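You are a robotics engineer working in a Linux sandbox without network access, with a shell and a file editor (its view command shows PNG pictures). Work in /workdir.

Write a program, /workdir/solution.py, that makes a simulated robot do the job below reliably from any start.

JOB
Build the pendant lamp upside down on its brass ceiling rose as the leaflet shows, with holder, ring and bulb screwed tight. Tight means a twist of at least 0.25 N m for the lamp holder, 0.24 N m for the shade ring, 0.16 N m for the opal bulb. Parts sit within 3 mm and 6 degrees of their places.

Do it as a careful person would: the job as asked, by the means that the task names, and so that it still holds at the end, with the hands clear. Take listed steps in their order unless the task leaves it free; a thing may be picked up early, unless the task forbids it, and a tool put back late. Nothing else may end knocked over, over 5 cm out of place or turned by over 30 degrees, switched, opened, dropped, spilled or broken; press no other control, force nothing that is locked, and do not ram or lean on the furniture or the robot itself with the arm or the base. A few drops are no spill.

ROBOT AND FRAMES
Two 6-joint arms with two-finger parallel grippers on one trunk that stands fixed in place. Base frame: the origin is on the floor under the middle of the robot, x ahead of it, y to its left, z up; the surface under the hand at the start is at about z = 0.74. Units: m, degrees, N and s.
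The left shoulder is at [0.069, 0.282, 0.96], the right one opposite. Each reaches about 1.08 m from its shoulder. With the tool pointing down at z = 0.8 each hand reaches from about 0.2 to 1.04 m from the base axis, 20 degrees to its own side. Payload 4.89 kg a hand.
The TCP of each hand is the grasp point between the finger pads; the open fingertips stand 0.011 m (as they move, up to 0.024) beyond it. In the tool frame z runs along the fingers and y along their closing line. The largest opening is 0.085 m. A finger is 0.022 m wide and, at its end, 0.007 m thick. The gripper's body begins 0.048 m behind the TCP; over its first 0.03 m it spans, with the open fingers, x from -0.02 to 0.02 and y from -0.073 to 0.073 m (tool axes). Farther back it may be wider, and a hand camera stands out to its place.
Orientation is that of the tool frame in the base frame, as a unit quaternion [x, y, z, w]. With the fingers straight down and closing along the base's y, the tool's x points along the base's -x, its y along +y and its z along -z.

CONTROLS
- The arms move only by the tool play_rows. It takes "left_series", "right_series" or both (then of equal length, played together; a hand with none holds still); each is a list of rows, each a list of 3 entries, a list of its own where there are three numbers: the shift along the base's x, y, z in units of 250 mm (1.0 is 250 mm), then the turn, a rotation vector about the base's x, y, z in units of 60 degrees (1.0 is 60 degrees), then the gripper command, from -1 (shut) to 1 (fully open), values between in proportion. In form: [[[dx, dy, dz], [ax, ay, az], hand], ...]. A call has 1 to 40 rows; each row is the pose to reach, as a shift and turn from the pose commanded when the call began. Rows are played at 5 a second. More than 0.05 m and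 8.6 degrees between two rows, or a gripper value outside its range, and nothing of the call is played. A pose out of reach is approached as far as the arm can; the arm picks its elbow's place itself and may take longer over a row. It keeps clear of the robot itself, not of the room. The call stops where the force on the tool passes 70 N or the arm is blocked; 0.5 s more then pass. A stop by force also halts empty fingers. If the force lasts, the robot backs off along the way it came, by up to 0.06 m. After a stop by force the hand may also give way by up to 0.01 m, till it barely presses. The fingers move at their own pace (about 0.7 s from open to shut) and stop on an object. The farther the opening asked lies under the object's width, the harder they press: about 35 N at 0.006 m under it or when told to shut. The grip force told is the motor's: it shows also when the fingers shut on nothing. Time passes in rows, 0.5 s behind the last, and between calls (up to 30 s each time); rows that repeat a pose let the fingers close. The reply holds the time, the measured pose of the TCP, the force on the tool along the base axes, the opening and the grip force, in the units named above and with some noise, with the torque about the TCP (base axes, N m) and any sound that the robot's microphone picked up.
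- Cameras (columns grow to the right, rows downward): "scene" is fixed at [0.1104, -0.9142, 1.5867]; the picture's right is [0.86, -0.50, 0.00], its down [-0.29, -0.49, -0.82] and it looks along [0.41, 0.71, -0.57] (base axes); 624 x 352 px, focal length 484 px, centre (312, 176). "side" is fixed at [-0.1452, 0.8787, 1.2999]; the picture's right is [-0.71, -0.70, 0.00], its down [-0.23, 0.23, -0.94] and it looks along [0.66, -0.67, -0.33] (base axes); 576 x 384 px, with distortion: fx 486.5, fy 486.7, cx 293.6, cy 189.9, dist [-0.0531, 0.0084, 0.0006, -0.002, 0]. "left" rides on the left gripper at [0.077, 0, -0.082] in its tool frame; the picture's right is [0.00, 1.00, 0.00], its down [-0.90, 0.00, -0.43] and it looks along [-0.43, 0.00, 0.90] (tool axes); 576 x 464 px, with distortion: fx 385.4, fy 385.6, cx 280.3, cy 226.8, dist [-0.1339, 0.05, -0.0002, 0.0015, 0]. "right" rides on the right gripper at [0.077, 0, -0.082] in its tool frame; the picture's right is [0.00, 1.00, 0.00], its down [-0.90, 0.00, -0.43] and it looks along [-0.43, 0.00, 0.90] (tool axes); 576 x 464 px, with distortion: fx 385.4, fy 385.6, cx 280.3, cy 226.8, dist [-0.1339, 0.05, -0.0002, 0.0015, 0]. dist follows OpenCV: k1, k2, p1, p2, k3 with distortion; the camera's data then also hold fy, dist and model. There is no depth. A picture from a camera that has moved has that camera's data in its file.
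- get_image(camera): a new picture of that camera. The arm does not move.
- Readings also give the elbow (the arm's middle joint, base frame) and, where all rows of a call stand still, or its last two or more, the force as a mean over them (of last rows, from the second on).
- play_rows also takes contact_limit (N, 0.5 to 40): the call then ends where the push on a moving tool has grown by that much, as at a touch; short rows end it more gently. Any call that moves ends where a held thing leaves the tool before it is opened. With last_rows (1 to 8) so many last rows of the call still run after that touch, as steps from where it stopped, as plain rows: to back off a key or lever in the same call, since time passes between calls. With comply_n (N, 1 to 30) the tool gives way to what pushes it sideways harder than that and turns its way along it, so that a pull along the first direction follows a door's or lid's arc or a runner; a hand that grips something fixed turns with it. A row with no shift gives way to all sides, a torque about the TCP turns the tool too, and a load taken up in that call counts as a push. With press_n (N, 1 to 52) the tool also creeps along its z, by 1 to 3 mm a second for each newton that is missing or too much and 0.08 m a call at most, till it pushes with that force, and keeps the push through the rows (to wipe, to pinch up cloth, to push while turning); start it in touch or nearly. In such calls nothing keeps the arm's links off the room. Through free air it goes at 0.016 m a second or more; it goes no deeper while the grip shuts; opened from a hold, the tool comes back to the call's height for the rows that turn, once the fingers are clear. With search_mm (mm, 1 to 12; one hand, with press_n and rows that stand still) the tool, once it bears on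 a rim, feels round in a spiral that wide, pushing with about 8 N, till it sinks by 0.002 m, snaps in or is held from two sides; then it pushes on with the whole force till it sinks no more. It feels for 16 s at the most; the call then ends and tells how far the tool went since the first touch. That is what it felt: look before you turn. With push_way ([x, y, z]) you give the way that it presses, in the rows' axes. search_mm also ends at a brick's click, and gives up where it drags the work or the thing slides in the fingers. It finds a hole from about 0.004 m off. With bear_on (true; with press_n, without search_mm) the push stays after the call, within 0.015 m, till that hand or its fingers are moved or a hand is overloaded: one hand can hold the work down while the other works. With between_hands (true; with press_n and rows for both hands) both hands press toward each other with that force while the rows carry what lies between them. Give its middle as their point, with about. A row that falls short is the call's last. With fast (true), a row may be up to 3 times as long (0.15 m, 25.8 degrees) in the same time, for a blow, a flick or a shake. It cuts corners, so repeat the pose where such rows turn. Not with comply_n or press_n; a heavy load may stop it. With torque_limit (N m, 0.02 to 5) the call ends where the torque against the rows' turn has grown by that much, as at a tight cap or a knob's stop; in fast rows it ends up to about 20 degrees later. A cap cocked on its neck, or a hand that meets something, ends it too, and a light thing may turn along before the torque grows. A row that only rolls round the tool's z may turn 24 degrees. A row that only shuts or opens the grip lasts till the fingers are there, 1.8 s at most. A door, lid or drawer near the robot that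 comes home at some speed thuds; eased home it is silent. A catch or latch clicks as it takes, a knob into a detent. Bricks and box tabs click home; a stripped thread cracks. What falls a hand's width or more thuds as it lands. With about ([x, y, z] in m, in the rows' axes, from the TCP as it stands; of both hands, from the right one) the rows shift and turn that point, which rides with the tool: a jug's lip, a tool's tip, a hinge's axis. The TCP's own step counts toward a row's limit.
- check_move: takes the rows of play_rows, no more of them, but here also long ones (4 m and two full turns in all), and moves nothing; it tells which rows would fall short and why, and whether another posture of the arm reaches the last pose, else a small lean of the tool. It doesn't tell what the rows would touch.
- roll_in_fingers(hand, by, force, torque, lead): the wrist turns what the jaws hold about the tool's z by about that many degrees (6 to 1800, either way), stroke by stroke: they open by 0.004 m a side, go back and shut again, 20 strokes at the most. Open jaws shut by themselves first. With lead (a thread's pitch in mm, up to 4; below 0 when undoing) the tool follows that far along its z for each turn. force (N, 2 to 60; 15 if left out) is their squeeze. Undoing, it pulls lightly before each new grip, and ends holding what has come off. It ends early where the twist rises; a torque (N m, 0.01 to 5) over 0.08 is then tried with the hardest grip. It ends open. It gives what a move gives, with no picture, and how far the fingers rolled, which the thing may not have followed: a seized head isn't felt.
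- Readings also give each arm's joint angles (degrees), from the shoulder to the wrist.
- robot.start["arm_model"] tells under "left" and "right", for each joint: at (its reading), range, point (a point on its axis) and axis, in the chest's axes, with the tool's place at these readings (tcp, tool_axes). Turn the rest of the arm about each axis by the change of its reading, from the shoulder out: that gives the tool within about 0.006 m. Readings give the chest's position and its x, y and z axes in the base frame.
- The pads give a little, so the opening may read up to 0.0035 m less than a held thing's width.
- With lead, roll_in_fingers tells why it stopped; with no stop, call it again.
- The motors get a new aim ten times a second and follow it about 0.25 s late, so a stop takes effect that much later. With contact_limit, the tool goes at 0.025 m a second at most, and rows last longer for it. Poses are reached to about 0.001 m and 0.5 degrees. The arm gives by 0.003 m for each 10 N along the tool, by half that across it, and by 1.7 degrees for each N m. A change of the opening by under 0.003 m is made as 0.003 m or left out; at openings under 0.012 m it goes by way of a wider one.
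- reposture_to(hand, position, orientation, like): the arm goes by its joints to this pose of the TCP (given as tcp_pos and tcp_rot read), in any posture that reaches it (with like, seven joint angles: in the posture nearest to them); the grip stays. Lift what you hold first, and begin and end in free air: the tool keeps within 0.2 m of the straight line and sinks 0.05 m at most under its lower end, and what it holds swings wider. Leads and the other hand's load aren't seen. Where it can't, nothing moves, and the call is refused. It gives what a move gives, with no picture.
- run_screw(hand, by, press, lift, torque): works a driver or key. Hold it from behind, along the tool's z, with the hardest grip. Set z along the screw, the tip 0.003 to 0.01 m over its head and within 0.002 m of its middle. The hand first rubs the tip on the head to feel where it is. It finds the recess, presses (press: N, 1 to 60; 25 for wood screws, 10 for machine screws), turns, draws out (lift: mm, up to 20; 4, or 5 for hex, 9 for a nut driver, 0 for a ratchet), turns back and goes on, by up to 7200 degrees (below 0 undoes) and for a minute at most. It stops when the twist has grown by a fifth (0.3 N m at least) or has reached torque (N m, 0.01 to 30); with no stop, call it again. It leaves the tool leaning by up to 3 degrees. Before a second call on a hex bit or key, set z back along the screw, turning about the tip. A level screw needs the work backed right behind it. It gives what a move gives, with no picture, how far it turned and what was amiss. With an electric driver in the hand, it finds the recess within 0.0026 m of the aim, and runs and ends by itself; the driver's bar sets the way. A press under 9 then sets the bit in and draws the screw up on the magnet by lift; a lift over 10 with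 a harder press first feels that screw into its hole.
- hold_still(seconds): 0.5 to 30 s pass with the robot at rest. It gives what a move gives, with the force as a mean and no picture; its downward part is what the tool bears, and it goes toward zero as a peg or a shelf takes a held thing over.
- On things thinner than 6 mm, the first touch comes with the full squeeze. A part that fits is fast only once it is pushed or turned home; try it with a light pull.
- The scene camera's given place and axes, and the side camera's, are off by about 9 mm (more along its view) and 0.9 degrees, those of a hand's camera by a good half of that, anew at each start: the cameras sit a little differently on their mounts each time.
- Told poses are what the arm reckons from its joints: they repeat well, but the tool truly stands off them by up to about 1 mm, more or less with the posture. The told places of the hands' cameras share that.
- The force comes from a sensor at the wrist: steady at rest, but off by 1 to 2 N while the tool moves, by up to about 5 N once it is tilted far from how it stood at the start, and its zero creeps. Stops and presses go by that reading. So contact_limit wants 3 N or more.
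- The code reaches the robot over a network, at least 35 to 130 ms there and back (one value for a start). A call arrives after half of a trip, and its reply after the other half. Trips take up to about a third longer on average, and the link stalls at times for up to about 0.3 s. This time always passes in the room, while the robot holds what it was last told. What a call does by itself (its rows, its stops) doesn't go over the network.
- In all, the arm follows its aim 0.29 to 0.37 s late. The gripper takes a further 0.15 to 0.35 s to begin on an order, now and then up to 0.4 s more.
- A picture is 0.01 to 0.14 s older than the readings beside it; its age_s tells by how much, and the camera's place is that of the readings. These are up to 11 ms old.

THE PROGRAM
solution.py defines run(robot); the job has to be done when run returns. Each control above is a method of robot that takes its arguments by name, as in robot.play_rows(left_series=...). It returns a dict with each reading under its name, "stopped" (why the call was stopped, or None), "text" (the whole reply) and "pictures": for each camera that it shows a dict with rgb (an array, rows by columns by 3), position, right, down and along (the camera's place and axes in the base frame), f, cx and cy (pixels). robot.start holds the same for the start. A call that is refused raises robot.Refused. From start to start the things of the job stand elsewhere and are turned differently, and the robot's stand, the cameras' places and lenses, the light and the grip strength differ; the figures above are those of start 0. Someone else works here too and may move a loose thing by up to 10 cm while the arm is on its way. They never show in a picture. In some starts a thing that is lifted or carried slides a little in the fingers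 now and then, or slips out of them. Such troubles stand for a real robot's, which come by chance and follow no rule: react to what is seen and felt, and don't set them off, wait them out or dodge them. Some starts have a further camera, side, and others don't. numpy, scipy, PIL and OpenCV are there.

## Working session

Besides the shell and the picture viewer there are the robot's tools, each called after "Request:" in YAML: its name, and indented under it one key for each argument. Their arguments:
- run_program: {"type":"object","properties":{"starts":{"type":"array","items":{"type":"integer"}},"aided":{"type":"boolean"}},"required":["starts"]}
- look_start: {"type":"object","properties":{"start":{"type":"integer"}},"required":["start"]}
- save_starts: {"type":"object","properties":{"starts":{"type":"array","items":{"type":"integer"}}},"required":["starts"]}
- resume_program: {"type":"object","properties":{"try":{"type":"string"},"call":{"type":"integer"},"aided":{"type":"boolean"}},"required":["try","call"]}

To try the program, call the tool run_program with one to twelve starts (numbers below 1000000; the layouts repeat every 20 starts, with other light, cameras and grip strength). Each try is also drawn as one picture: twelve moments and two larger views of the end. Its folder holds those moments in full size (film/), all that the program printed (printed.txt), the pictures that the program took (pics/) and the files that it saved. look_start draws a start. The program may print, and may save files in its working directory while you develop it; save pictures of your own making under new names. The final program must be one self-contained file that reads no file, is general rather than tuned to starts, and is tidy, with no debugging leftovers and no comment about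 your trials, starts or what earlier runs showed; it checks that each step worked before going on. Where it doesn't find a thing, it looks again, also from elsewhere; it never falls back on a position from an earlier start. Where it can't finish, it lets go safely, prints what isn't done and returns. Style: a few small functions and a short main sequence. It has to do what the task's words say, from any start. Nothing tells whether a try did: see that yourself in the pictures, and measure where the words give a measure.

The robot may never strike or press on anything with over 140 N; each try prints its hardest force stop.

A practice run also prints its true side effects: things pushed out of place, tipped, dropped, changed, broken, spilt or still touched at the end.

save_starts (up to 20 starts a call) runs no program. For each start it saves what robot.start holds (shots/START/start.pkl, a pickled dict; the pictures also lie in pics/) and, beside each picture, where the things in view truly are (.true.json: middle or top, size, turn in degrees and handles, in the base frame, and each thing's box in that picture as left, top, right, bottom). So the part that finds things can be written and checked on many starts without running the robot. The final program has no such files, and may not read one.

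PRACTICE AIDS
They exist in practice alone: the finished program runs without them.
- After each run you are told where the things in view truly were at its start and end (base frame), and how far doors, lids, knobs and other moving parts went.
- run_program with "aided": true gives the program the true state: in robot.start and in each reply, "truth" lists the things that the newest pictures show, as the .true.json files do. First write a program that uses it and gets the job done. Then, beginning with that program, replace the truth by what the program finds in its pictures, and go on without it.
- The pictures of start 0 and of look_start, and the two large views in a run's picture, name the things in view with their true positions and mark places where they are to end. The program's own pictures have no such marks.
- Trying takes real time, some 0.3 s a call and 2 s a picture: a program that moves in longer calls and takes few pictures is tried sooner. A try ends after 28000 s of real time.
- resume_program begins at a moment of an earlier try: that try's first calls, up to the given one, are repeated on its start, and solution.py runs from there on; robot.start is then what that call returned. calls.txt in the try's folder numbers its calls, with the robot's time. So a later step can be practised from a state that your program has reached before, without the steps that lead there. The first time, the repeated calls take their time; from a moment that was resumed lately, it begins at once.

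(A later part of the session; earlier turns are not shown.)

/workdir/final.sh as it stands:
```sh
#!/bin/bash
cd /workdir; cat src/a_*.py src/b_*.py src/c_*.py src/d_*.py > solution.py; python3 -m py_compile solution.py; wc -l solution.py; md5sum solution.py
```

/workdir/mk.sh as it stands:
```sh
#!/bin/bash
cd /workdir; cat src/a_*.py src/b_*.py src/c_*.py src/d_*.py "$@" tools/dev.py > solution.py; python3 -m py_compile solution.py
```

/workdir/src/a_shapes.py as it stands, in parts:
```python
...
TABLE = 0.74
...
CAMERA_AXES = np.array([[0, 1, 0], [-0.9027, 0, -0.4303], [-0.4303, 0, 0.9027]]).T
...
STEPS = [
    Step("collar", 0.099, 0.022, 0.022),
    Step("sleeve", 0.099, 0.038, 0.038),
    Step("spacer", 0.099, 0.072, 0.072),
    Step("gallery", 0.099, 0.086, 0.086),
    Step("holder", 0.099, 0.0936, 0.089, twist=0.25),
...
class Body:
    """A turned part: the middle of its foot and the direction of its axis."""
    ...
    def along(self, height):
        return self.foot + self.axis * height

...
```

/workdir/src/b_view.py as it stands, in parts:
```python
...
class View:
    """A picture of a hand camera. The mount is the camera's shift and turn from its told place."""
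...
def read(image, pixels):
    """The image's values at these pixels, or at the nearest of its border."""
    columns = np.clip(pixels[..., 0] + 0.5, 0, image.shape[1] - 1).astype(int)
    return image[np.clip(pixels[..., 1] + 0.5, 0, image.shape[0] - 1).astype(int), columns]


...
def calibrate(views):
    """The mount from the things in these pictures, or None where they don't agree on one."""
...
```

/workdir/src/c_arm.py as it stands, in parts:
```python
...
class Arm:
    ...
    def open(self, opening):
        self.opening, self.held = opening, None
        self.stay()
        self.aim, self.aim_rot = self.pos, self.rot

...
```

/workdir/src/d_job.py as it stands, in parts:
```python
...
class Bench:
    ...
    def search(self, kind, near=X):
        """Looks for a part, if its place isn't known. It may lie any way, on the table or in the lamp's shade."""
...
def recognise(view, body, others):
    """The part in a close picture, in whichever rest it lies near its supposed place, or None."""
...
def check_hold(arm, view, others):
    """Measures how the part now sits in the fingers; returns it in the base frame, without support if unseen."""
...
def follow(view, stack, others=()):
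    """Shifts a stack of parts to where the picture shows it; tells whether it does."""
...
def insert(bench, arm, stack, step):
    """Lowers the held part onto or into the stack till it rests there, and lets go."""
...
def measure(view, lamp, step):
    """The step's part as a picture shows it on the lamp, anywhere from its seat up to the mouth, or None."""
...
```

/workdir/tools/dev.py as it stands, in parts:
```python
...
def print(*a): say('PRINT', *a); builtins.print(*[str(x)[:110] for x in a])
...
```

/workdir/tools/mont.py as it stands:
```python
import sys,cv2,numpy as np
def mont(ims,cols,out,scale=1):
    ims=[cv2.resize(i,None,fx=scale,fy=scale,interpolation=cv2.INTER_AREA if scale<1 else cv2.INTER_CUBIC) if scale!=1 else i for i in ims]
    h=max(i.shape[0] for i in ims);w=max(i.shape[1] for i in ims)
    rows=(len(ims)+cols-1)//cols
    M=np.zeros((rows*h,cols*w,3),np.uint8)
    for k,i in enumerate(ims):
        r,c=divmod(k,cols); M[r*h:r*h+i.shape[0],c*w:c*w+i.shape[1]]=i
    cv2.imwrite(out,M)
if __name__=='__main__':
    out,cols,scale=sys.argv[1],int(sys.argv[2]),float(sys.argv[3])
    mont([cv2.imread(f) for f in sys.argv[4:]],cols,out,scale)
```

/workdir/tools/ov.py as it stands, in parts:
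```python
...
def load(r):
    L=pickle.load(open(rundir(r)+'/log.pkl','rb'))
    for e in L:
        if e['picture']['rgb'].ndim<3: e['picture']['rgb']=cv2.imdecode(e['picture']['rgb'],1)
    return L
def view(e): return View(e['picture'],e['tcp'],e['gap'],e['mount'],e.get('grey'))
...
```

Request:
run_program:
  starts: [100,101,102,103,104,105,106,107,108,109]

```text
start 100: the program ran to its end; ended at 1096 s after 606 calls; force stops 0; side effects: none; picture: runs/038_start100/film.png
truly, at the start (base frame, m): brass ceiling rose middle [0.707, -0.062, 0.789], turned -17.0 degrees; brass collar middle [0.547, 0.011, 0.748], turned 63.0 degrees; walnut sleeve middle [0.785, 0.295, 0.757], turned -116.0 degrees; knurled spacer middle [0.641, 0.339, 0.747], turned -71.0 degrees; brass gallery middle [0.633, 0.101, 0.75], turned -91.0 degrees; shade gasket middle [0.793, 0.187, 0.757], turned -110.0 degrees; shade gasket middle [0.761, 0.101, 0.757], turned -110.0 degrees; green glass shade middle [0.734, -0.273, 0.764], turned -11.0 degrees; lamp holder middle [0.59, 0.266, 0.768], turned 88.0 degrees; shade ring middle [0.532, 0.115, 0.747], turned -116.0 degrees; opal bulb middle [0.535, -0.22, 0.761], turned -105.0 degrees; bulb holder middle [0.565, -0.31, 0.752], turned -90.0 degrees
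truly, at the end (base frame, m): brass ceiling rose middle [0.694, -0.069, 0.789], turned -85.0 degrees; brass collar middle [0.694, -0.068, 0.77], turned -16.0 degrees; walnut sleeve middle [0.694, -0.068, 0.795], turned 150.0 degrees; knurled spacer middle [0.694, -0.068, 0.819], turned -156.0 degrees; brass gallery middle [0.694, -0.068, 0.836], turned -175.0 degrees; shade gasket middle [0.693, -0.068, 0.864], turned 155.0 degrees; shade gasket middle [0.694, -0.07, 0.856], turned 160.0 degrees; green glass shade middle [0.693, -0.069, 0.882], turned -72.0 degrees; lamp holder middle [0.694, -0.069, 0.857], turned -28.0 degrees; shade ring middle [0.694, -0.069, 0.873], turned 147.0 degrees; opal bulb middle [0.694, -0.069, 0.904], turned 162.0 degrees; bulb holder middle [0.564, -0.31, 0.752], turned -90.0 degrees
The lamp is built.

start 101: the program ran to its end; ended at 988 s after 597 calls; force stops 0; side effects: none; picture: runs/038_start101/film.png
truly, at the start (base frame, m): brass ceiling rose middle [0.748, 0.065, 0.789], turned 67.0 degrees; brass collar middle [0.709, 0.181, 0.748], turned 116.0 degrees; walnut sleeve middle [0.577, 0.1, 0.757], turned -1.0 degrees; knurled spacer middle [0.967, 0.188, 0.747], turned 82.0 degrees; brass gallery middle [0.875, 0.101, 0.75], turned 177.0 degrees; shade gasket middle [0.832, 0.311, 0.757], turned -79.0 degrees; shade gasket middle [0.85, 0.221, 0.757], turned -79.0 degrees; green glass shade middle [0.863, -0.184, 0.764], turned -56.0 degrees; lamp holder middle [0.706, 0.28, 0.768], turned -166.0 degrees; shade ring middle [0.608, -0.118, 0.747], turned -9.0 degrees; opal bulb middle [0.677, -0.164, 0.761], turned 158.0 degrees; bulb holder middle [0.665, -0.26, 0.752], turned -90.0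 degrees; gasket holder middle [0.841, 0.266, 0.747], turned -79.0 degrees
truly, at the end (base frame, m): brass ceiling rose middle [0.744, 0.063, 0.789], turned 5.0 degrees; brass collar middle [0.744, 0.063, 0.77], turned 74.0 degrees; walnut sleeve middle [0.744, 0.063, 0.795], turned -38.0 degrees; knurled spacer middle [0.743, 0.063, 0.819], turned 29.0 degrees; brass gallery middle [0.744, 0.063, 0.836], turned 109.0 degrees; shade gasket middle [0.743, 0.063, 0.864], turned 180.0 degrees; shade gasket middle [0.743, 0.062, 0.856], turned -174.0 degrees; green glass shade middle [0.742, 0.063, 0.882], turned -113.0 degrees; lamp holder middle [0.744, 0.063, 0.857], turned 93.0 degrees; shade ring middle [0.744, 0.063, 0.873], turned -66.0 degrees; opal bulb middle [0.744, 0.063, 0.904], turned 164.0 degrees; bulb holder middle [0.665, -0.26, 0.752], turned -90.0 degrees
The lamp is built.

start 102: the program ran to its end; ended at 840 s after 461 calls; force stops 0; side effects: none; picture: runs/038_start102/film.png
truly, at the start (base frame, m): brass ceiling rose middle [0.674, -0.086, 0.789], turned 144.0 degrees; brass collar middle [0.61, 0.134, 0.748], turned -145.0 degrees; walnut sleeve middle [0.76, 0.263, 0.757], turned -13.0 degrees; knurled spacer middle [0.711, 0.205, 0.747], turned 9.0 degrees; brass gallery middle [0.769, 0.402, 0.75], turned -70.0 degrees; shade gasket middle [0.884, 0.228, 0.757], turned -88.0 degrees; shade gasket middle [0.887, 0.136, 0.757], turned -88.0 degrees; green glass shade middle [0.834, -0.35, 0.764], turned 135.0 degrees; lamp holder middle [0.767, 0.07, 0.768], turned 41.0 degrees; shade ring middle [0.865, 0.019, 0.747], turned -170.0 degrees; opal bulb middle [0.835, -0.104, 0.761], turned -4.0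 degrees; bulb holder middle [0.665, -0.26, 0.752], turned -90.0 degrees
truly, at the end (base frame, m): brass ceiling rose middle [0.674, -0.087, 0.789], turned 124.0 degrees; brass collar middle [0.673, -0.087, 0.77], turned 171.0 degrees; walnut sleeve middle [0.673, -0.088, 0.795], turned -43.0 degrees; knurled spacer middle [0.673, -0.088, 0.819], turned -19.0 degrees; brass gallery middle [0.674, -0.088, 0.836], turned -134.0 degrees; shade gasket middle [0.884, 0.228, 0.757], turned -88.0 degrees; shade gasket middle [0.668, -0.093, 0.877], turned -114.0 degrees; green glass shade middle [0.834, -0.35, 0.764], turned 135.0 degrees; lamp holder middle [0.674, -0.087, 0.857], turned 7.0 degrees; shade ring middle [0.865, 0.019, 0.747], turned -170.0 degrees; opal bulb middle [0.663, -0.26, 0.78], turned 135.0 degrees; bulb holder middle [0.663, -0.259, 0.752], turned -90.0 degrees
Trouble: the gasket isn't on its seat.
Trouble: the gasket isn't on its seat.
Trouble: the gasket isn't on its seat.
Trouble: the gasket isn't on its seat.
Trouble: the gasket isn't on its seat.
Not fitted: gasket, shade, gasket, ring, bulb.

start 103: the program ran to its end; ended at 1088 s after 615 calls; force stops 0; side effects: none; picture: runs/038_start103/film.png
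truly, at the start (base frame, m): brass ceiling rose middle [0.744, 0.062, 0.789], turned -100.0 degrees; brass collar middle [0.868, 0.211, 0.748], turned 37.0 degrees; walnut sleeve middle [0.754, 0.272, 0.757], turned 164.0 degrees; knurled spacer middle [0.607, 0.228, 0.747], turned 69.0 degrees; brass gallery middle [0.919, 0.026, 0.75], turned -158.0 degrees; shade gasket middle [0.911, 0.392, 0.757], turned -105.0 degrees; shade gasket middle [0.887, 0.303, 0.757], turned -105.0 degrees; green glass shade middle [0.808, -0.246, 0.764], turned 176.0 degrees; lamp holder middle [0.672, 0.387, 0.768], turned -110.0 degrees; shade ring middle [0.607, 0.002, 0.747], turned -55.0 degrees; opal bulb middle [0.679, -0.275, 0.761], turned 1.0 degrees; bulb holder middle [0.665, -0.16, 0.752], turned -90.0 degrees
truly, at the end (base frame, m): brass ceiling rose middle [0.744, 0.064, 0.789], turned -111.0 degrees; brass collar middle [0.743, 0.064, 0.77], turned -20.0 degrees; walnut sleeve middle [0.744, 0.065, 0.795], turned 125.0 degrees; knurled spacer middle [0.744, 0.064, 0.819], turned 36.0 degrees; brass gallery middle [0.743, 0.064, 0.836], turned -161.0 degrees; shade gasket middle [0.743, 0.064, 0.864], turned -119.0 degrees; shade gasket middle [0.744, 0.064, 0.856], turned -134.0 degrees; green glass shade middle [0.744, 0.064, 0.882], turned -169.0 degrees; lamp holder middle [0.744, 0.064, 0.857], turned -174.0 degrees; shade ring middle [0.744, 0.064, 0.873], turned -76.0 degrees; opal bulb middle [0.744, 0.064, 0.904], turned 159.0 degrees
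The lamp is built.

start 104: the program ran to its end; ended at 1103 s after 635 calls; force stops 0; side effects: none; picture: runs/038_start104/film.png
truly, at the start (base frame, m): brass ceiling rose middle [0.8, 0.097, 0.789], turned 76.0 degrees; brass collar middle [0.916, -0.001, 0.748], turned -107.0 degrees; walnut sleeve middle [0.97, 0.313, 0.757], turned 48.0 degrees; knurled spacer middle [0.636, 0.323, 0.747], turned -32.0 degrees; brass gallery middle [0.683, 0.237, 0.75], turned 3.0 degrees; shade gasket middle [0.888, 0.347, 0.757], turned -96.0 degrees; shade gasket middle [0.879, 0.256, 0.757], turned -96.0 degrees; green glass shade middle [0.809, -0.168, 0.764], turned 87.0 degrees; lamp holder middle [0.59, 0.193, 0.768], turned -175.0 degrees; shade ring middle [0.923, 0.159, 0.747], turned 62.0 degrees; opal bulb middle [0.642, 0.026, 0.76], turned 68.0 degrees; bulb holder middle [0.665, -0.21, 0.752], turned -90.0 degrees; gasket holder middle [0.883, 0.301, 0.747], turned -96.0 degrees
truly, at the end (base frame, m): brass ceiling rose middle [0.765, 0.062, 0.789], turned 19.0 degrees; brass collar middle [0.765, 0.063, 0.77], turned -159.0 degrees; walnut sleeve middle [0.765, 0.062, 0.795], turned -18.0 degrees; knurled spacer middle [0.765, 0.063, 0.819], turned -88.0 degrees; brass gallery middle [0.765, 0.063, 0.836], turned -75.0 degrees; shade gasket middle [0.765, 0.063, 0.864], turned -148.0 degrees; shade gasket middle [0.765, 0.064, 0.856], turned -161.0 degrees; green glass shade middle [0.764, 0.062, 0.882], turned 48.0 degrees; lamp holder middle [0.765, 0.062, 0.857], turned 105.0 degrees; shade ring middle [0.765, 0.062, 0.873], turned 5.0 degrees; opal bulb middle [0.765, 0.062, 0.904], turned 170.0 degrees
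The lamp is built.

start 105: the program ran to its end; ended at 1069 s after 600 calls; force stops 0; side effects: none; picture: runs/038_start105/film.png
truly, at the start (base frame, m): brass ceiling rose middle [0.526, -0.074, 0.789], turned -25.0 degrees; brass collar middle [0.667, 0.034, 0.748], turned -116.0 degrees; walnut sleeve middle [0.532, 0.247, 0.757], turned -3.0 degrees; knurled spacer middle [0.558, 0.327, 0.747], turned 31.0 degrees; brass gallery middle [0.505, 0.395, 0.75], turned -168.0 degrees; shade gasket middle [0.795, 0.314, 0.757], turned -60.0 degrees; shade gasket middle [0.841, 0.235, 0.757], turned -60.0 degrees; green glass shade middle [0.794, -0.202, 0.764], turned -120.0 degrees; lamp holder middle [0.649, 0.46, 0.768], turned -136.0 degrees; shade ring middle [0.828, 0.055, 0.747], turned 45.0 degrees; opal bulb middle [0.616, -0.291, 0.761], turned 102.0 degrees; bulb holder middle [0.565, -0.21, 0.752], turned -90.0 degrees; gasket holder middle [0.818, 0.274, 0.747], turned -60.0 degrees
truly, at the end (base frame, m): brass ceiling rose middle [0.514, -0.061, 0.789], turned -78.0 degrees; brass collar middle [0.514, -0.062, 0.77], turned -170.0 degrees; walnut sleeve middle [0.514, -0.061, 0.795], turned -112.0 degrees; knurled spacer middle [0.514, -0.061, 0.819], turned -63.0 degrees; brass gallery middle [0.514, -0.061, 0.836], turned 93.0 degrees; shade gasket middle [0.513, -0.061, 0.864], turned 169.0 degrees; shade gasket middle [0.513, -0.06, 0.856], turned 169.0 degrees; green glass shade middle [0.513, -0.06, 0.882], turned -153.0 degrees; lamp holder middle [0.514, -0.061, 0.857], turned 99.0 degrees; shade ring middle [0.514, -0.061, 0.873], turned -45.0 degrees; opal bulb middle [0.514, -0.061, 0.904],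 turned 156.0 degrees; bulb holder middle [0.565, -0.21, 0.752], turned -90.0 degrees
The lamp is built.

start 106: the program ran to its end; ended at 1070 s after 606 calls; force stops 0; side effects: none; picture: runs/038_start106/film.png
truly, at the start (base frame, m): brass ceiling rose middle [0.629, 0.155, 0.789], turned 27.0 degrees; brass collar middle [0.748, 0.434, 0.748], turned -142.0 degrees; walnut sleeve middle [0.895, 0.422, 0.757], turned -107.0 degrees; knurled spacer middle [0.66, 0.324, 0.747], turned -87.0 degrees; brass gallery middle [0.771, 0.247, 0.75], turned 165.0 degrees; shade gasket middle [0.878, 0.282, 0.757], turned -89.0 degrees; shade gasket middle [0.88, 0.19, 0.757], turned -89.0 degrees; green glass shade middle [0.803, 0.033, 0.764], turned 93.0 degrees; lamp holder middle [0.783, 0.354, 0.768], turned -103.0 degrees; shade ring middle [0.904, -0.161, 0.747], turned 23.0 degrees; opal bulb middle [0.644, -0.048, 0.761], turned 174.0 degrees; bulb holder middle [0.665, -0.21, 0.752], turned -90.0 degrees
truly, at the end (base frame, m): brass ceiling rose middle [0.627, 0.165, 0.789], turned -15.0 degrees; brass collar middle [0.627, 0.165, 0.77], turned 172.0 degrees; walnut sleeve middle [0.627, 0.165, 0.795], turned -154.0 degrees; knurled spacer middle [0.627, 0.165, 0.819], turned -140.0 degrees; brass gallery middle [0.627, 0.166, 0.836], turned 142.0 degrees; shade gasket middle [0.626, 0.165, 0.864], turned -168.0 degrees; shade gasket middle [0.627, 0.164, 0.856], turned -149.0 degrees; green glass shade middle [0.627, 0.167, 0.882], turned 56.0 degrees; lamp holder middle [0.627, 0.165, 0.857], turned -172.0 degrees; shade ring middle [0.627, 0.165, 0.873], turned 3.0 degrees; opal bulb middle [0.627, 0.165,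 0.904], turned -138.0 degrees
The lamp is built.

start 107: the program ran to its end; ended at 1050 s after 631 calls; force stops 0; side effects: none; picture: runs/038_start107/film.png
truly, at the start (base frame, m): brass ceiling rose middle [0.783, -0.021, 0.789], turned 144.0 degrees; brass collar middle [0.75, 0.327, 0.748], turned 106.0 degrees; walnut sleeve middle [0.638, -0.133, 0.757], turned -72.0 degrees; knurled spacer middle [0.646, 0.223, 0.747], turned -91.0 degrees; brass gallery middle [0.594, 0.048, 0.75], turned -102.0 degrees; shade gasket middle [0.782, 0.216, 0.757], turned -76.0 degrees; shade gasket middle [0.804, 0.127, 0.757], turned -76.0 degrees; green glass shade middle [0.744, -0.286, 0.764], turned -72.0 degrees; lamp holder middle [0.536, 0.2, 0.768], turned 40.0 degrees; shade ring middle [0.577, -0.411, 0.747], turned 119.0 degrees; opal bulb middle [0.545, -0.121, 0.761], turned 155.0 degrees; bulb holder middle [0.565, -0.31, 0.752], turned -90.0 degrees; gasket holder middle [0.793, 0.171, 0.747], turned -76.0 degrees
truly, at the end (base frame, m): brass ceiling rose middle [0.785, -0.029, 0.789], turned 109.0 degrees; brass collar middle [0.785, -0.028, 0.77], turned 49.0 degrees; walnut sleeve middle [0.785, -0.029, 0.795], turned -92.0 degrees; knurled spacer middle [0.785, -0.028, 0.819], turned -147.0 degrees; brass gallery middle [0.785, -0.028, 0.836], turned -128.0 degrees; shade gasket middle [0.784, -0.028, 0.864], turned -145.0 degrees; shade gasket middle [0.783, -0.029, 0.856], turned -146.0 degrees; green glass shade middle [0.785, -0.029, 0.882], turned -72.0 degrees; lamp holder middle [0.785, -0.029, 0.857], turned -16.0 degrees; shade ring middle [0.785, -0.029, 0.873], turned 137.0 degrees; opal bulb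 middle [0.785, -0.029, 0.904], turned -171.0 degrees; bulb holder middle [0.566, -0.31, 0.752], turned -90.0 degrees
The lamp is built.

start 108: the program ran to its end; ended at 1097 s after 626 calls; force stops 0; side effects: none; picture: runs/038_start108/film.png
truly, at the start (base frame, m): brass ceiling rose middle [0.798, -0.011, 0.789], turned 102.0 degrees; brass collar middle [0.523, 0.237, 0.748], turned 150.0 degrees; walnut sleeve middle [0.501, 0.135, 0.757], turned 43.0 degrees; knurled spacer middle [0.571, 0.419, 0.747], turned -37.0 degrees; brass gallery middle [0.556, 0.009, 0.75], turned 42.0 degrees; shade gasket middle [0.671, 0.257, 0.757], turned -124.0 degrees; shade gasket middle [0.62, 0.181, 0.757], turned -124.0 degrees; green glass shade middle [0.732, -0.197, 0.764], turned 69.0 degrees; lamp holder middle [0.656, -0.04, 0.768], turned 152.0 degrees; shade ring middle [0.532, -0.091, 0.747], turned -80.0 degrees; opal bulb middle [0.499, -0.172, 0.761], turned 34.0 degrees; bulb holder middle [0.565, -0.21, 0.752], turned -90.0 degrees; gasket holder middle [0.646, 0.219, 0.747], turned -124.0 degrees
truly, at the end (base frame, m): brass ceiling rose middle [0.792, -0.015, 0.789], turned 6.0 degrees; brass collar middle [0.792, -0.016, 0.77], turned 32.0 degrees; walnut sleeve middle [0.792, -0.015, 0.795], turned -29.0 degrees; knurled spacer middle [0.792, -0.015, 0.819], turned -170.0 degrees; brass gallery middle [0.792, -0.015, 0.836], turned -44.0 degrees; shade gasket middle [0.791, -0.015, 0.864], turned 148.0 degrees; shade gasket middle [0.792, -0.017, 0.856], turned 149.0 degrees; green glass shade middle [0.79, -0.015, 0.882], turned 11.0 degrees; lamp holder middle [0.792, -0.015, 0.857], turned 43.0 degrees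; shade ring middle [0.792, -0.015, 0.873], turned -159.0 degrees; opal bulb middle [0.792, -0.015, 0.904], turned 123.0 degrees; bulb holder middle [0.564, -0.211, 0.752], turned -89.0 degrees
The lamp is built.

start 109: the program ran to its end; ended at 1204 s after 713 calls; force stops 0; side effects: none; picture: runs/038_start109/film.png
truly, at the start (base frame, m): brass ceiling rose middle [0.844, 0.04, 0.789], turned -80.0 degrees; brass collar middle [0.74, 0.065, 0.748], turned -88.0 degrees; walnut sleeve middle [0.907, 0.153, 0.757], turned 52.0 degrees; knurled spacer middle [0.894, 0.332, 0.747], turned 36.0 degrees; brass gallery middle [0.71, -0.01, 0.75], turned -29.0 degrees; shade gasket middle [0.714, 0.323, 0.757], turned -89.0 degrees; shade gasket middle [0.716, 0.231, 0.757], turned -89.0 degrees; green glass shade middle [0.831, -0.164, 0.764], turned -91.0 degrees; lamp holder middle [0.642, 0.419, 0.768], turned 179.0 degrees; shade ring middle [0.601, -0.003, 0.747], turned 83.0 degrees; opal bulb middle [0.702, -0.182, 0.76], turned 32.0 degrees; gasket holder middle [0.715, 0.277, 0.747], turned -89.0 degrees; bulb holder middle [0.615, -0.21, 0.752], turned -90.0 degrees
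truly, at the end (base frame, m): brass ceiling rose middle [0.743, 0.1, 0.789], turned -161.0 degrees; brass collar middle [0.742, 0.101, 0.77], turned 162.0 degrees; walnut sleeve middle [0.742, 0.101, 0.795], turned -13.0 degrees; knurled spacer middle [0.742, 0.1, 0.819], turned -64.0 degrees; brass gallery middle [0.742, 0.1, 0.836], turned -97.0 degrees; shade gasket middle [0.742, 0.101, 0.864], turned 169.0 degrees; shade gasket middle [0.742, 0.102, 0.856], turned 168.0 degrees; green glass shade middle [0.741, 0.101, 0.882], turned -163.0 degrees; lamp holder middle [0.743, 0.1, 0.857], turned 54.0 degrees; shade ring middle [0.743, 0.1, 0.873], turned 10.0 degrees; opal bulb middle [0.743, 0.1, 0.904], turned 162.0 degrees; bulb holder middle [0.615, -0.21, 0.752], turned -90.0 degrees
Trouble: the left arm stopped in row 5 (left hand): the held thing left the tool; the commanded pose is now the measured one.
Trouble: the left arm stopped in row 5 (left hand): the held thing left the tool; the commanded pose is now the measured one.
The lamp is built.
```

```bash
cd /workdir && cp solution.py old/final_v1.py && rm -rf old/src9 && cp -r src old/src9; ls runs/038_start102/pics | grep png | tail -18 | tr '\n' ' '; python3 - <<'EOF'
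import cv2,glob,numpy as np
f=sorted(glob.glob('/workdir/runs/038_start102/pics/*.png'))[-16:]
ims=[cv2.putText(cv2.imread(x)[120:420,100:460].copy(),x.split('/')[-1][:-4],(5,20),0,.6,(0,255,255),2) for x in f[:8]]
cv2.imwrite('/workdir/tmp/a.png',np.vstack([np.hstack(ims[:4]),np.hstack(ims[4:8])]))
EOF
```

```text
377_left.png 389_left.png 399_left.png 409_left.png 423_right.png 433_right.png 437_right.png 439_right.png 452_right.png 456_right.png 458_right.png 470_right.png 475_right.png 477_right.png 489_right.png 493_right.png 495_right.png 508_right.png 
```

View /workdir/tmp/a.png

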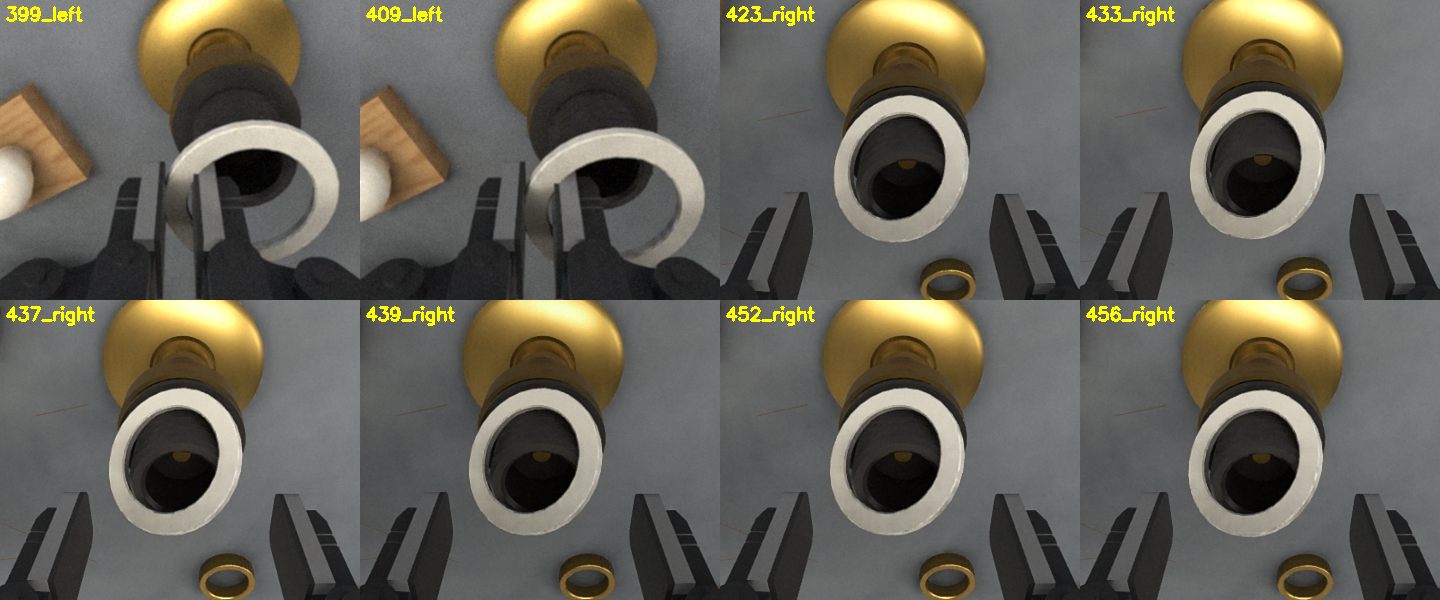

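```bash
cd /workdir && ls tools; cat tools/x_rub.py; cat runs/038_start102/calls.txt | grep -n get_image | tail -20 | tr '\n' ';'; sed -n 355,380p runs/038_start102/calls.txt
```

```text
cache.py
col.py
data.py
dev.py
ed.py
fin.py
geo.py
gp.py
lay.py
lib0.py
mont.py
ms.py
ov.py
rel.py
summ.py
summ2.py
t1.py
t10.py
t2.py
t3.py
t4.py
t5.py
t6.py
t7.py
t8.py
t9.py
truth.py
tt.py
tw.py
x_bulb.py
x_drop.py
x_rub.py
x_shift.py


def run(robot):
    b = Bench(robot)
    b.arms[0].mount = np.array([3.5, -2.7, -8.6, -6.3, 3.1, 8.6]) / 1000; b.arms[1].mount = np.array([-2, 1.4, 2, -6.7, 1.7, .4]) / 1000
    b.arms[0].grey, b.arms[1].grey = GREYS
    b.lamp = [Body('rose', [.8022, -.0056, TABLE])]; b.lamp += [Body(s.kind, b.lamp[0].along(s.seat)) for s in STEPS[:7]]
    b.loose = [Body('ring', [.684, -.152, TABLE]), Body('block', [.615, -.31, TABLE]), Body('bulb', [.615, -.31, TABLE + .004])]
    b.top = TABLE + .17; b.spots = np.array([[.65, .1, TABLE]])
    a = b.arms[0]
    if a.gap < .012:
        a.opening = 0; a.go(a.aim + OFF); a.touch_down(.9); a.open(.016)
    b.tried = [DOWN]
    for _ in range(4):
        try:
            fit_part(b, STEPS[7]); print('seated'); break
        except Trouble as e:
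            print(e); free_hands(b)
OFF = np.array([-4, 0, 0]) * MM
GREYS = np.array( [[10.715364456176758, 10.931049346923828, 10.629877090454102], [10.664104461669922, 10.682708740234375, 10.32945442199707]] , np.float32)
306:306 565.4 s get_image;326:326 589.9 s get_image;331:331 605.9 s get_image;343:343 622.4 s get_image;352:352 630.2 s get_image;362:362 655.2 s get_image;375:375 679.5 s get_image;384:384 697.7 s get_image;388:388 705.0 s get_image;390:390 709.6 s get_image;402:402 730.8 s get_image;406:406 737.9 s get_image;408:408 742.5 s get_image;420:420 763.5 s get_image;424:424 770.7 s get_image;426:426 775.3 s get_image;438:438 796.2 s get_image;442:442 803.6 s get_image;444:444 808.1 s get_image;456:456 829.3 s get_image;355 633.0 s play_rows
356 633.9 s play_rows
357 635.0 s play_rows
358 652.2 s play_rows
359 653.3 s play_rows
360 654.3 s play_rows
361 655.1 s play_rows
362 655.2 s get_image
363 656.6 s play_rows
364 657.5 s play_rows
365 658.4 s play_rows
366 659.3 s play_rows
367 660.5 s play_rows
368 667.7 s play_rows
369 668.9 s play_rows
370 670.1 s play_rows
371 671.2 s play_rows
372 675.1 s play_rows
373 678.2 s play_rows
374 679.4 s play_rows
375 679.5 s get_image
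376 683.9 s play_rows
377 686.0 s play_rows
378 686.9 s play_rows
379 692.7 s play_rows
380 693.6 s play_rows
```

```bash
cd /workdir && cat tools/ov.py | head -30; cat > tools/raw.py <<'EOF'
# views and mounts from the saved pictures of a run without a log
import sys; sys.path.insert(0,'/workdir/tools')
from ov import *
import json
def raw(f,gap=.085,mount=np.zeros(6),grey=None):
    p=json.load(open(f[:-4]+'.json')); p['rgb']=cv2.imread(f)[...,::-1].copy()
    tool=Rot.from_matrix(Rot.from_matrix(np.c_[p['right'],p['down'],p['along']]).as_matrix()@CAMERA_AXES.T)
    return View(p,np.array(p['position'])-tool.apply(TOLD),gap,mount,grey)
e=load('037_start63')[20]; v=view(e); TOLD=v.tool.inv().apply(np.array(e['picture']['position'])-e['tcp'])
def mounts(run):
    out={}
    for s in('left','right'):
        fs=[f for f in sorted(glob.glob(f'/workdir/runs/{run}/pics/*_{s}.png')) if '/000_' not in f][:6]
        g=raw(fs[0]).grey; out[s]=(calibrate([raw(f,grey=g) for f in fs]),g)
    return out
EOF
cat > tmp/r1.py <<'EOF'
import sys; sys.path.insert(0,'/workdir/tools')
from raw import *
print(TOLD); M=mounts('038_start102'); print({k:(m.round(5).tolist(),g.round(3).tolist()) for k,(m,g) in M.items()})
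lamp=[Body('rose',[.674,-.087,TABLE])]; lamp+=[Body(s.kind,lamp[0].along(s.seat)) for s in STEPS[:5]]
for n in('423','433','508'):
    v=raw(f'/workdir/runs/038_start102/pics/{n}_right.png',.06,*M['right']); follow(v,lamp); b=measure(v,lamp,STEPS[5]); print(lamp[0].foot,b.foot-lamp[0].foot,b.axis,b.tilt,b.support)
for n in('399','409'):
    v=raw(f'/workdir/runs/038_start102/pics/{n}_left.png',.01,*M['left'])
    class A: held=Body('gasket',[0,.0235,.023],[0,0,-1])
    l=check_hold(A,v,lamp); follow(v,lamp,[l]); print(v.tcp,v.tool.apply(Y),lamp[0].foot,l.foot-lamp[0].foot,l.axis,l.support,A.held.foot)
EOF
./mk.sh; python3 tmp/r1.py; ./final.sh
```

```text
import sys,pickle,glob,numpy as np,cv2
from mont import mont
src=''.join(open(f).read() for f in sorted(glob.glob('/workdir/src/[abcd]*.py'))); exec(src)
def rundir(r): return sorted(glob.glob('/workdir/runs/'+(str(r) if '_' in str(r) else f'*_start{r}')))[-1]
def load(r):
    L=pickle.load(open(rundir(r)+'/log.pkl','rb'))
    for e in L:
        if e['picture']['rgb'].ndim<3: e['picture']['rgb']=cv2.imdecode(e['picture']['rgb'],1)
    return L
def view(e): return View(e['picture'],e['tcp'],e['gap'],e['mount'],e.get('grey'))
def draw(e,n='',bodies=None,sc=1,dots=True):
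    v=view(e); im=cv2.resize(e['picture']['rgb'][...,::-1].copy(),None,fx=sc,fy=sc,interpolation=cv2.INTER_CUBIC if sc>1 else cv2.INTER_AREA)
    B=bodies if bodies is not None else [Body(*b[:3]) for b in e['bodies']]
    if dots:
        cs,_=cv2.findContours(v.open.astype(np.uint8),cv2.RETR_LIST,cv2.CHAIN_APPROX_SIMPLE); cv2.drawContours(im,[(c*sc).astype(int) for c in cs],-1,(120,60,0))
        for b in B:
            for u in v.lines(b,[o for o in B if o is not b and o.kind!=b.kind])[1]:
                x,y=np.round((u+.5)*sc-.5).astype(int)
                if 0<=y<im.shape[0] and 0<=x<im.shape[1]: im[y,x]=(255,0,255)
    im=im[::-1,::-1].copy(); cv2.putText(im,f"{n} {e['side'][0]} t{e['t']:.0f}",(5,im.shape[0]-8),0,.5,(0,255,255)); return im
if __name__=='__main__':
    L=load(sys.argv[1]); sc=float(sys.argv[2]); cols=int(sys.argv[3]); idx=[int(i) for i in sys.argv[4:]] or range(len(L))
    mont([draw(L[i],i%len(L),sc=abs(sc),dots=sc>0) for i in idx],cols,'/workdir/tmp/a.png')
[ 0.07744912  0.00097015 -0.08111093]
{'left': ([0.00147, -0.00219, -0.00016, 0.00619, 0.00264, 0.00535], [11.265999794006348, 11.362000465393066, 11.3100004196167]), 'right': ([0.00033, -0.00919, -0.00341, -0.00105, -0.00027, -0.00848], [10.467000007629395, 10.508999824523926, 10.305000305175781])}
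[ 0.67232717 -0.08856213  0.74      ] [-0.00402694 -0.00423723  0.13567886] [-0.49336011 -0.5969667   0.63263462] 50.75523145827288 0.78309005
[ 0.67227108 -0.08857324  0.74      ] [-0.00373377 -0.00379295  0.13566497] [-0.47913066 -0.59956643  0.64105686] 50.12932779632255 0.7715719
[ 0.67163993 -0.08860366  0.74      ] [-0.00326346 -0.00424711  0.13584616] [-0.48149666 -0.63562121  0.60344564] 52.882926155136346 0.93370724
[ 0.66022256 -0.11058151  0.92004464] [ 0.49887459  0.86636047 -0.02331684] [ 0.67158051 -0.08934827  0.74      ] [ 0.00037455 -0.00056238  0.15928247] [0.0027013  0.0080137  0.99996424] 0.8354741 [7.20507100e-05 2.42455687e-02 2.02027446e-02]
[ 0.65945229 -0.10917055  0.92022433] [ 0.49768586  0.86719559 -0.01675092] [ 0.67154523 -0.08928222  0.74      ] [0.00078637 0.00108126 0.16256377] [-0.01112653 -0.02873897  0.99952502] 0.70804405 [-0.00082032  0.02489042  0.01724209]
1216 solution.py
a3df08a1653851eaf4a249c1a1565172  solution.py
```

```bash
cd /workdir && sed -i 's/^e=load.*$/TOLD=CAMERA_AT/' tools/raw.py && cat > tmp/r1.py <<'EOF'
import sys; sys.path.insert(0,'/workdir/tools')
from raw import *
np.set_printoptions(precision=4,suppress=True)
M=mounts('038_start102'); print({k:(m.round(5).tolist(),g.round(3).tolist()) for k,(m,g) in M.items()})
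lamp=[Body('rose',[.674,-.087,TABLE])]; lamp+=[Body(s.kind,lamp[0].along(s.seat)) for s in STEPS[:5]]
v=raw(f'/workdir/runs/038_start102/pics/377_left.png',.019,*M['left']); b=recognise(v,Body('gasket',[.887,.136,TABLE+.015]),[]); print(v.tcp,b.foot,b.axis,b.support)
for n in('389','399','409'):
    v=raw(f'/workdir/runs/038_start102/pics/{n}_left.png',.01,*M['left'])
    class A: held=Body('gasket',[0,.0235,.023],[0,0,-1])
    l=check_hold(A,v,lamp); follow(v,lamp,[l]); print(v.tcp,lamp[0].foot,l.foot-lamp[0].foot,l.axis,l.support,A.held.foot,A.held.axis)
EOF
python3 tmp/r1.py; grep -h -A7 "hold <gasket" runs/03[3-7]*/trace.txt runs/02[67]*/trace.txt | grep "conta=4" | sed -E 's/.* ([0-9.]+) *\] tilt (\S+).*/\1/' | sort -n | tr '\n' ' '; python3 - <<'EOF'
import cv2,glob,numpy as np
ims=[cv2.imread(f'/workdir/runs/038_start102/pics/{n}_left.png')[140:420,120:480] for n in (377,389,399,409)]
cv2.imwrite('/workdir/tmp/a.png',np.hstack(ims))
EOF
```

```text
{'left': ([0.00047, -0.0019, 0.00019, 0.00588, 0.00269, 0.00545], [11.265999794006348, 11.362000465393066, 11.3100004196167]), 'right': ([-0.00065, -0.00883, -0.00313, -0.00101, -0.00025, -0.00841], [10.467000007629395, 10.508999824523926, 10.305000305175781])}
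[0.8875 0.1118 0.8133] [0.8868 0.1361 0.755 ] [0. 0. 1.] 0.8862559
[ 0.6612 -0.1095  0.9234] [ 0.6718 -0.0891  0.74  ] [ 0.0011 -0.0006  0.1628] [-0.0081  0.0007  1.    ] 0.84120834 [-0.0003  0.0232  0.0203] [ 0.0037 -0.016  -0.9999]
[ 0.6603 -0.1095  0.9201] [ 0.6716 -0.0894  0.74  ] [ 0.0004 -0.0005  0.1593] [0.002  0.0112 0.9999] 0.80698 [-0.0004  0.0233  0.0203] [ 0.0076 -0.0126 -0.9999]
[ 0.6595 -0.1081  0.9203] [ 0.6715 -0.0893  0.74  ] [0.0021 0.0015 0.1604] [-0.0134 -0.0503  0.9986] 0.6372517 [-0.0022  0.0249  0.0195] [-0.0083 -0.067  -0.9977]
908.1 908.2 908.4 908.5 908.6 908.8 908.8 909. 909. 909.1 909.1 909.1 909.1 909.2 909.2 909.2 909.2 909.4 909.4 909.4 909.4 909.5 909.5 909.5 909.5 909.5 909.6 909.6 909.6 909.6 909.6 909.7 909.7 909.7 909.7 909.7 909.7 909.7 909.8 909.8 909.8 910. 910.1 910.2 910.9 
```

View /workdir/tmp/a.png

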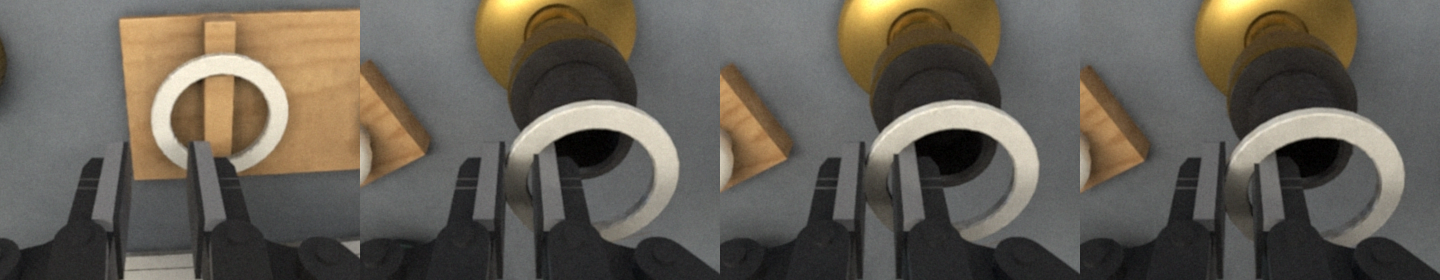

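```bash
cd /workdir && grep -B2 -A14 ">> press_home" runs/0[23]*/trace.txt | grep "measure\|follow" | cut -c1-150; python3 - <<'EOF'
import glob,re,numpy as np
o=[]
for f in sorted(glob.glob('/workdir/runs/02[1-7]*/trace.txt')+glob.glob('/workdir/runs/03[3-7]*/trace.txt')):
    T=open(f).read().split('\n')
    for i,l in enumerate(T):
        m=re.search(r'hold <gasket \[ *\S+ +\S+ +([\d.]+)',l); k=m and re.search(r' ([\d.]+) *\] tilt (\S+)',T[i-2])
        if k and float(k[2])<2: o.append(float(k[1])-740-float(m[1]))
print(len(o),np.percentile(o,[0,2,5,25,50,75,95,100]).round(1))
EOF
```

```text
runs/029_start54/trace.txt-635   follow True <rose [802.1  -5.4   0. ] s0.00>
runs/029_start54/trace.txt-635   measure <gasket [801.7  -5.3 137.8] ax [ 0.29 -0.15  0.95] s0.91> 0.96
runs/029_start54/trace.txt-660   follow True <rose [801.8  -5.6   0. ] s0.00>
runs/030_start54/trace.txt-630   follow True <rose [802.   -5.4   0. ] s0.00>
runs/030_start54/trace.txt-630   measure <gasket [800.7  -4.8 138. ] ax [0.49 0.07 0.87] s0.67> 0.95
runs/030_start54/trace.txt-648   follow True <rose [802.4  -5.3   0. ] s0.00>
runs/030_start54/trace.txt-648   measure <gasket [801.7  -6.2 122.3] s0.95> 0.99
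runs/031_start54/trace.txt-630   follow True <rose [802.2  -5.2   0. ] s0.00>
runs/031_start54/trace.txt-630   measure <gasket [801.9  -5.7 137.7] ax [ 0.12 -0.4   0.91] s0.94> 0.99
runs/031_start54/trace.txt-647   follow True <rose [802.2  -5.4   0. ] s0.00>
runs/031_start54/trace.txt-647   measure None None
runs/031_start54/trace.txt-683   follow True <rose [802.   -5.4   0. ] s0.00>
runs/031_start54/trace.txt-683   measure <gasket [801.6  -5.5 138.3] ax [ 0.2  -0.25  0.95] s0.79> 0.97
runs/031_start54/trace.txt-701   follow True <rose [802.3  -5.3   0. ] s0.00>
runs/031_start54/trace.txt-701   measure <gasket [802.3  -5.6 122.7] s0.94> 0.93
runs/032_start54/trace.txt-630   follow True <rose [801.9  -5.3   0. ] s0.00>
runs/032_start54/trace.txt-630   measure <gasket [801.3  -5.4 137.7] ax [-0.32  0.07  0.95] s0.84> 0.96
runs/032_start54/trace.txt-648   follow True <rose [802.   -5.3   0. ] s0.00>
runs/032_start54/trace.txt-648   measure <gasket [801.9  -5.6 122.6] s0.94> 0.91
runs/033_start60/trace.txt-918   follow True <rose [705.  -60.6   0. ] s0.00>
runs/033_start60/trace.txt-918   measure <gasket [703.8 -61.  138. ] ax [0.22 0.13 0.97] s0.82> 0.92
runs/033_start60/trace.txt-939   follow True <rose [705.2 -60.3   0. ] s0.00>
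runs/033_start60/trace.txt-939   measure <gasket [704.5 -60.1 122.1] s0.95> 0.96
runs/035_start64/trace.txt-612   follow True <rose [770.2  77.5   0. ] s0.00>
runs/035_start64/trace.txt-612   measure <gasket [768.7  78.1 116.4] s0.78> 0.88
runs/035_start64/trace.txt-631   follow True <rose [770.5  77.8   0. ] s0.00>
runs/035_start64/trace.txt-631   measure <gasket [768.3  77.5 116. ] s0.81> 1.0
runs/035_start64/trace.txt-802   follow True <rose [770.5  77.8   0. ] s0.00>
runs/035_start64/trace.txt-802   measure <gasket [770.3  77.9 138. ] ax [ 0.25 -0.05  0.97] s0.67> 0.94
runs/035_start64/trace.txt-824   follow True <rose [770.3  77.9   0. ] s0.00>
runs/035_start64/trace.txt-824   measure <gasket [769.7  78.  138. ] ax [ 0.25 -0.05  0.97] s0.83> 0.96
runs/035_start64/trace.txt-837   follow True <rose [770.3  77.9   0. ] s0.00>
runs/035_start64/trace.txt-837   measure <gasket [769.7  78.  138. ] ax [ 0.25 -0.05  0.97] s0.86> 0.96
runs/035_start64/trace.txt-860   follow True <rose [770.8  77.8   0. ] s0.00>
runs/035_start64/trace.txt-860   measure <gasket [769.6  78.  124. ] s0.91> 0.88
101 [20.9 21.2 21.4 22.6 23.4 23.9 24.6 25. ]
```

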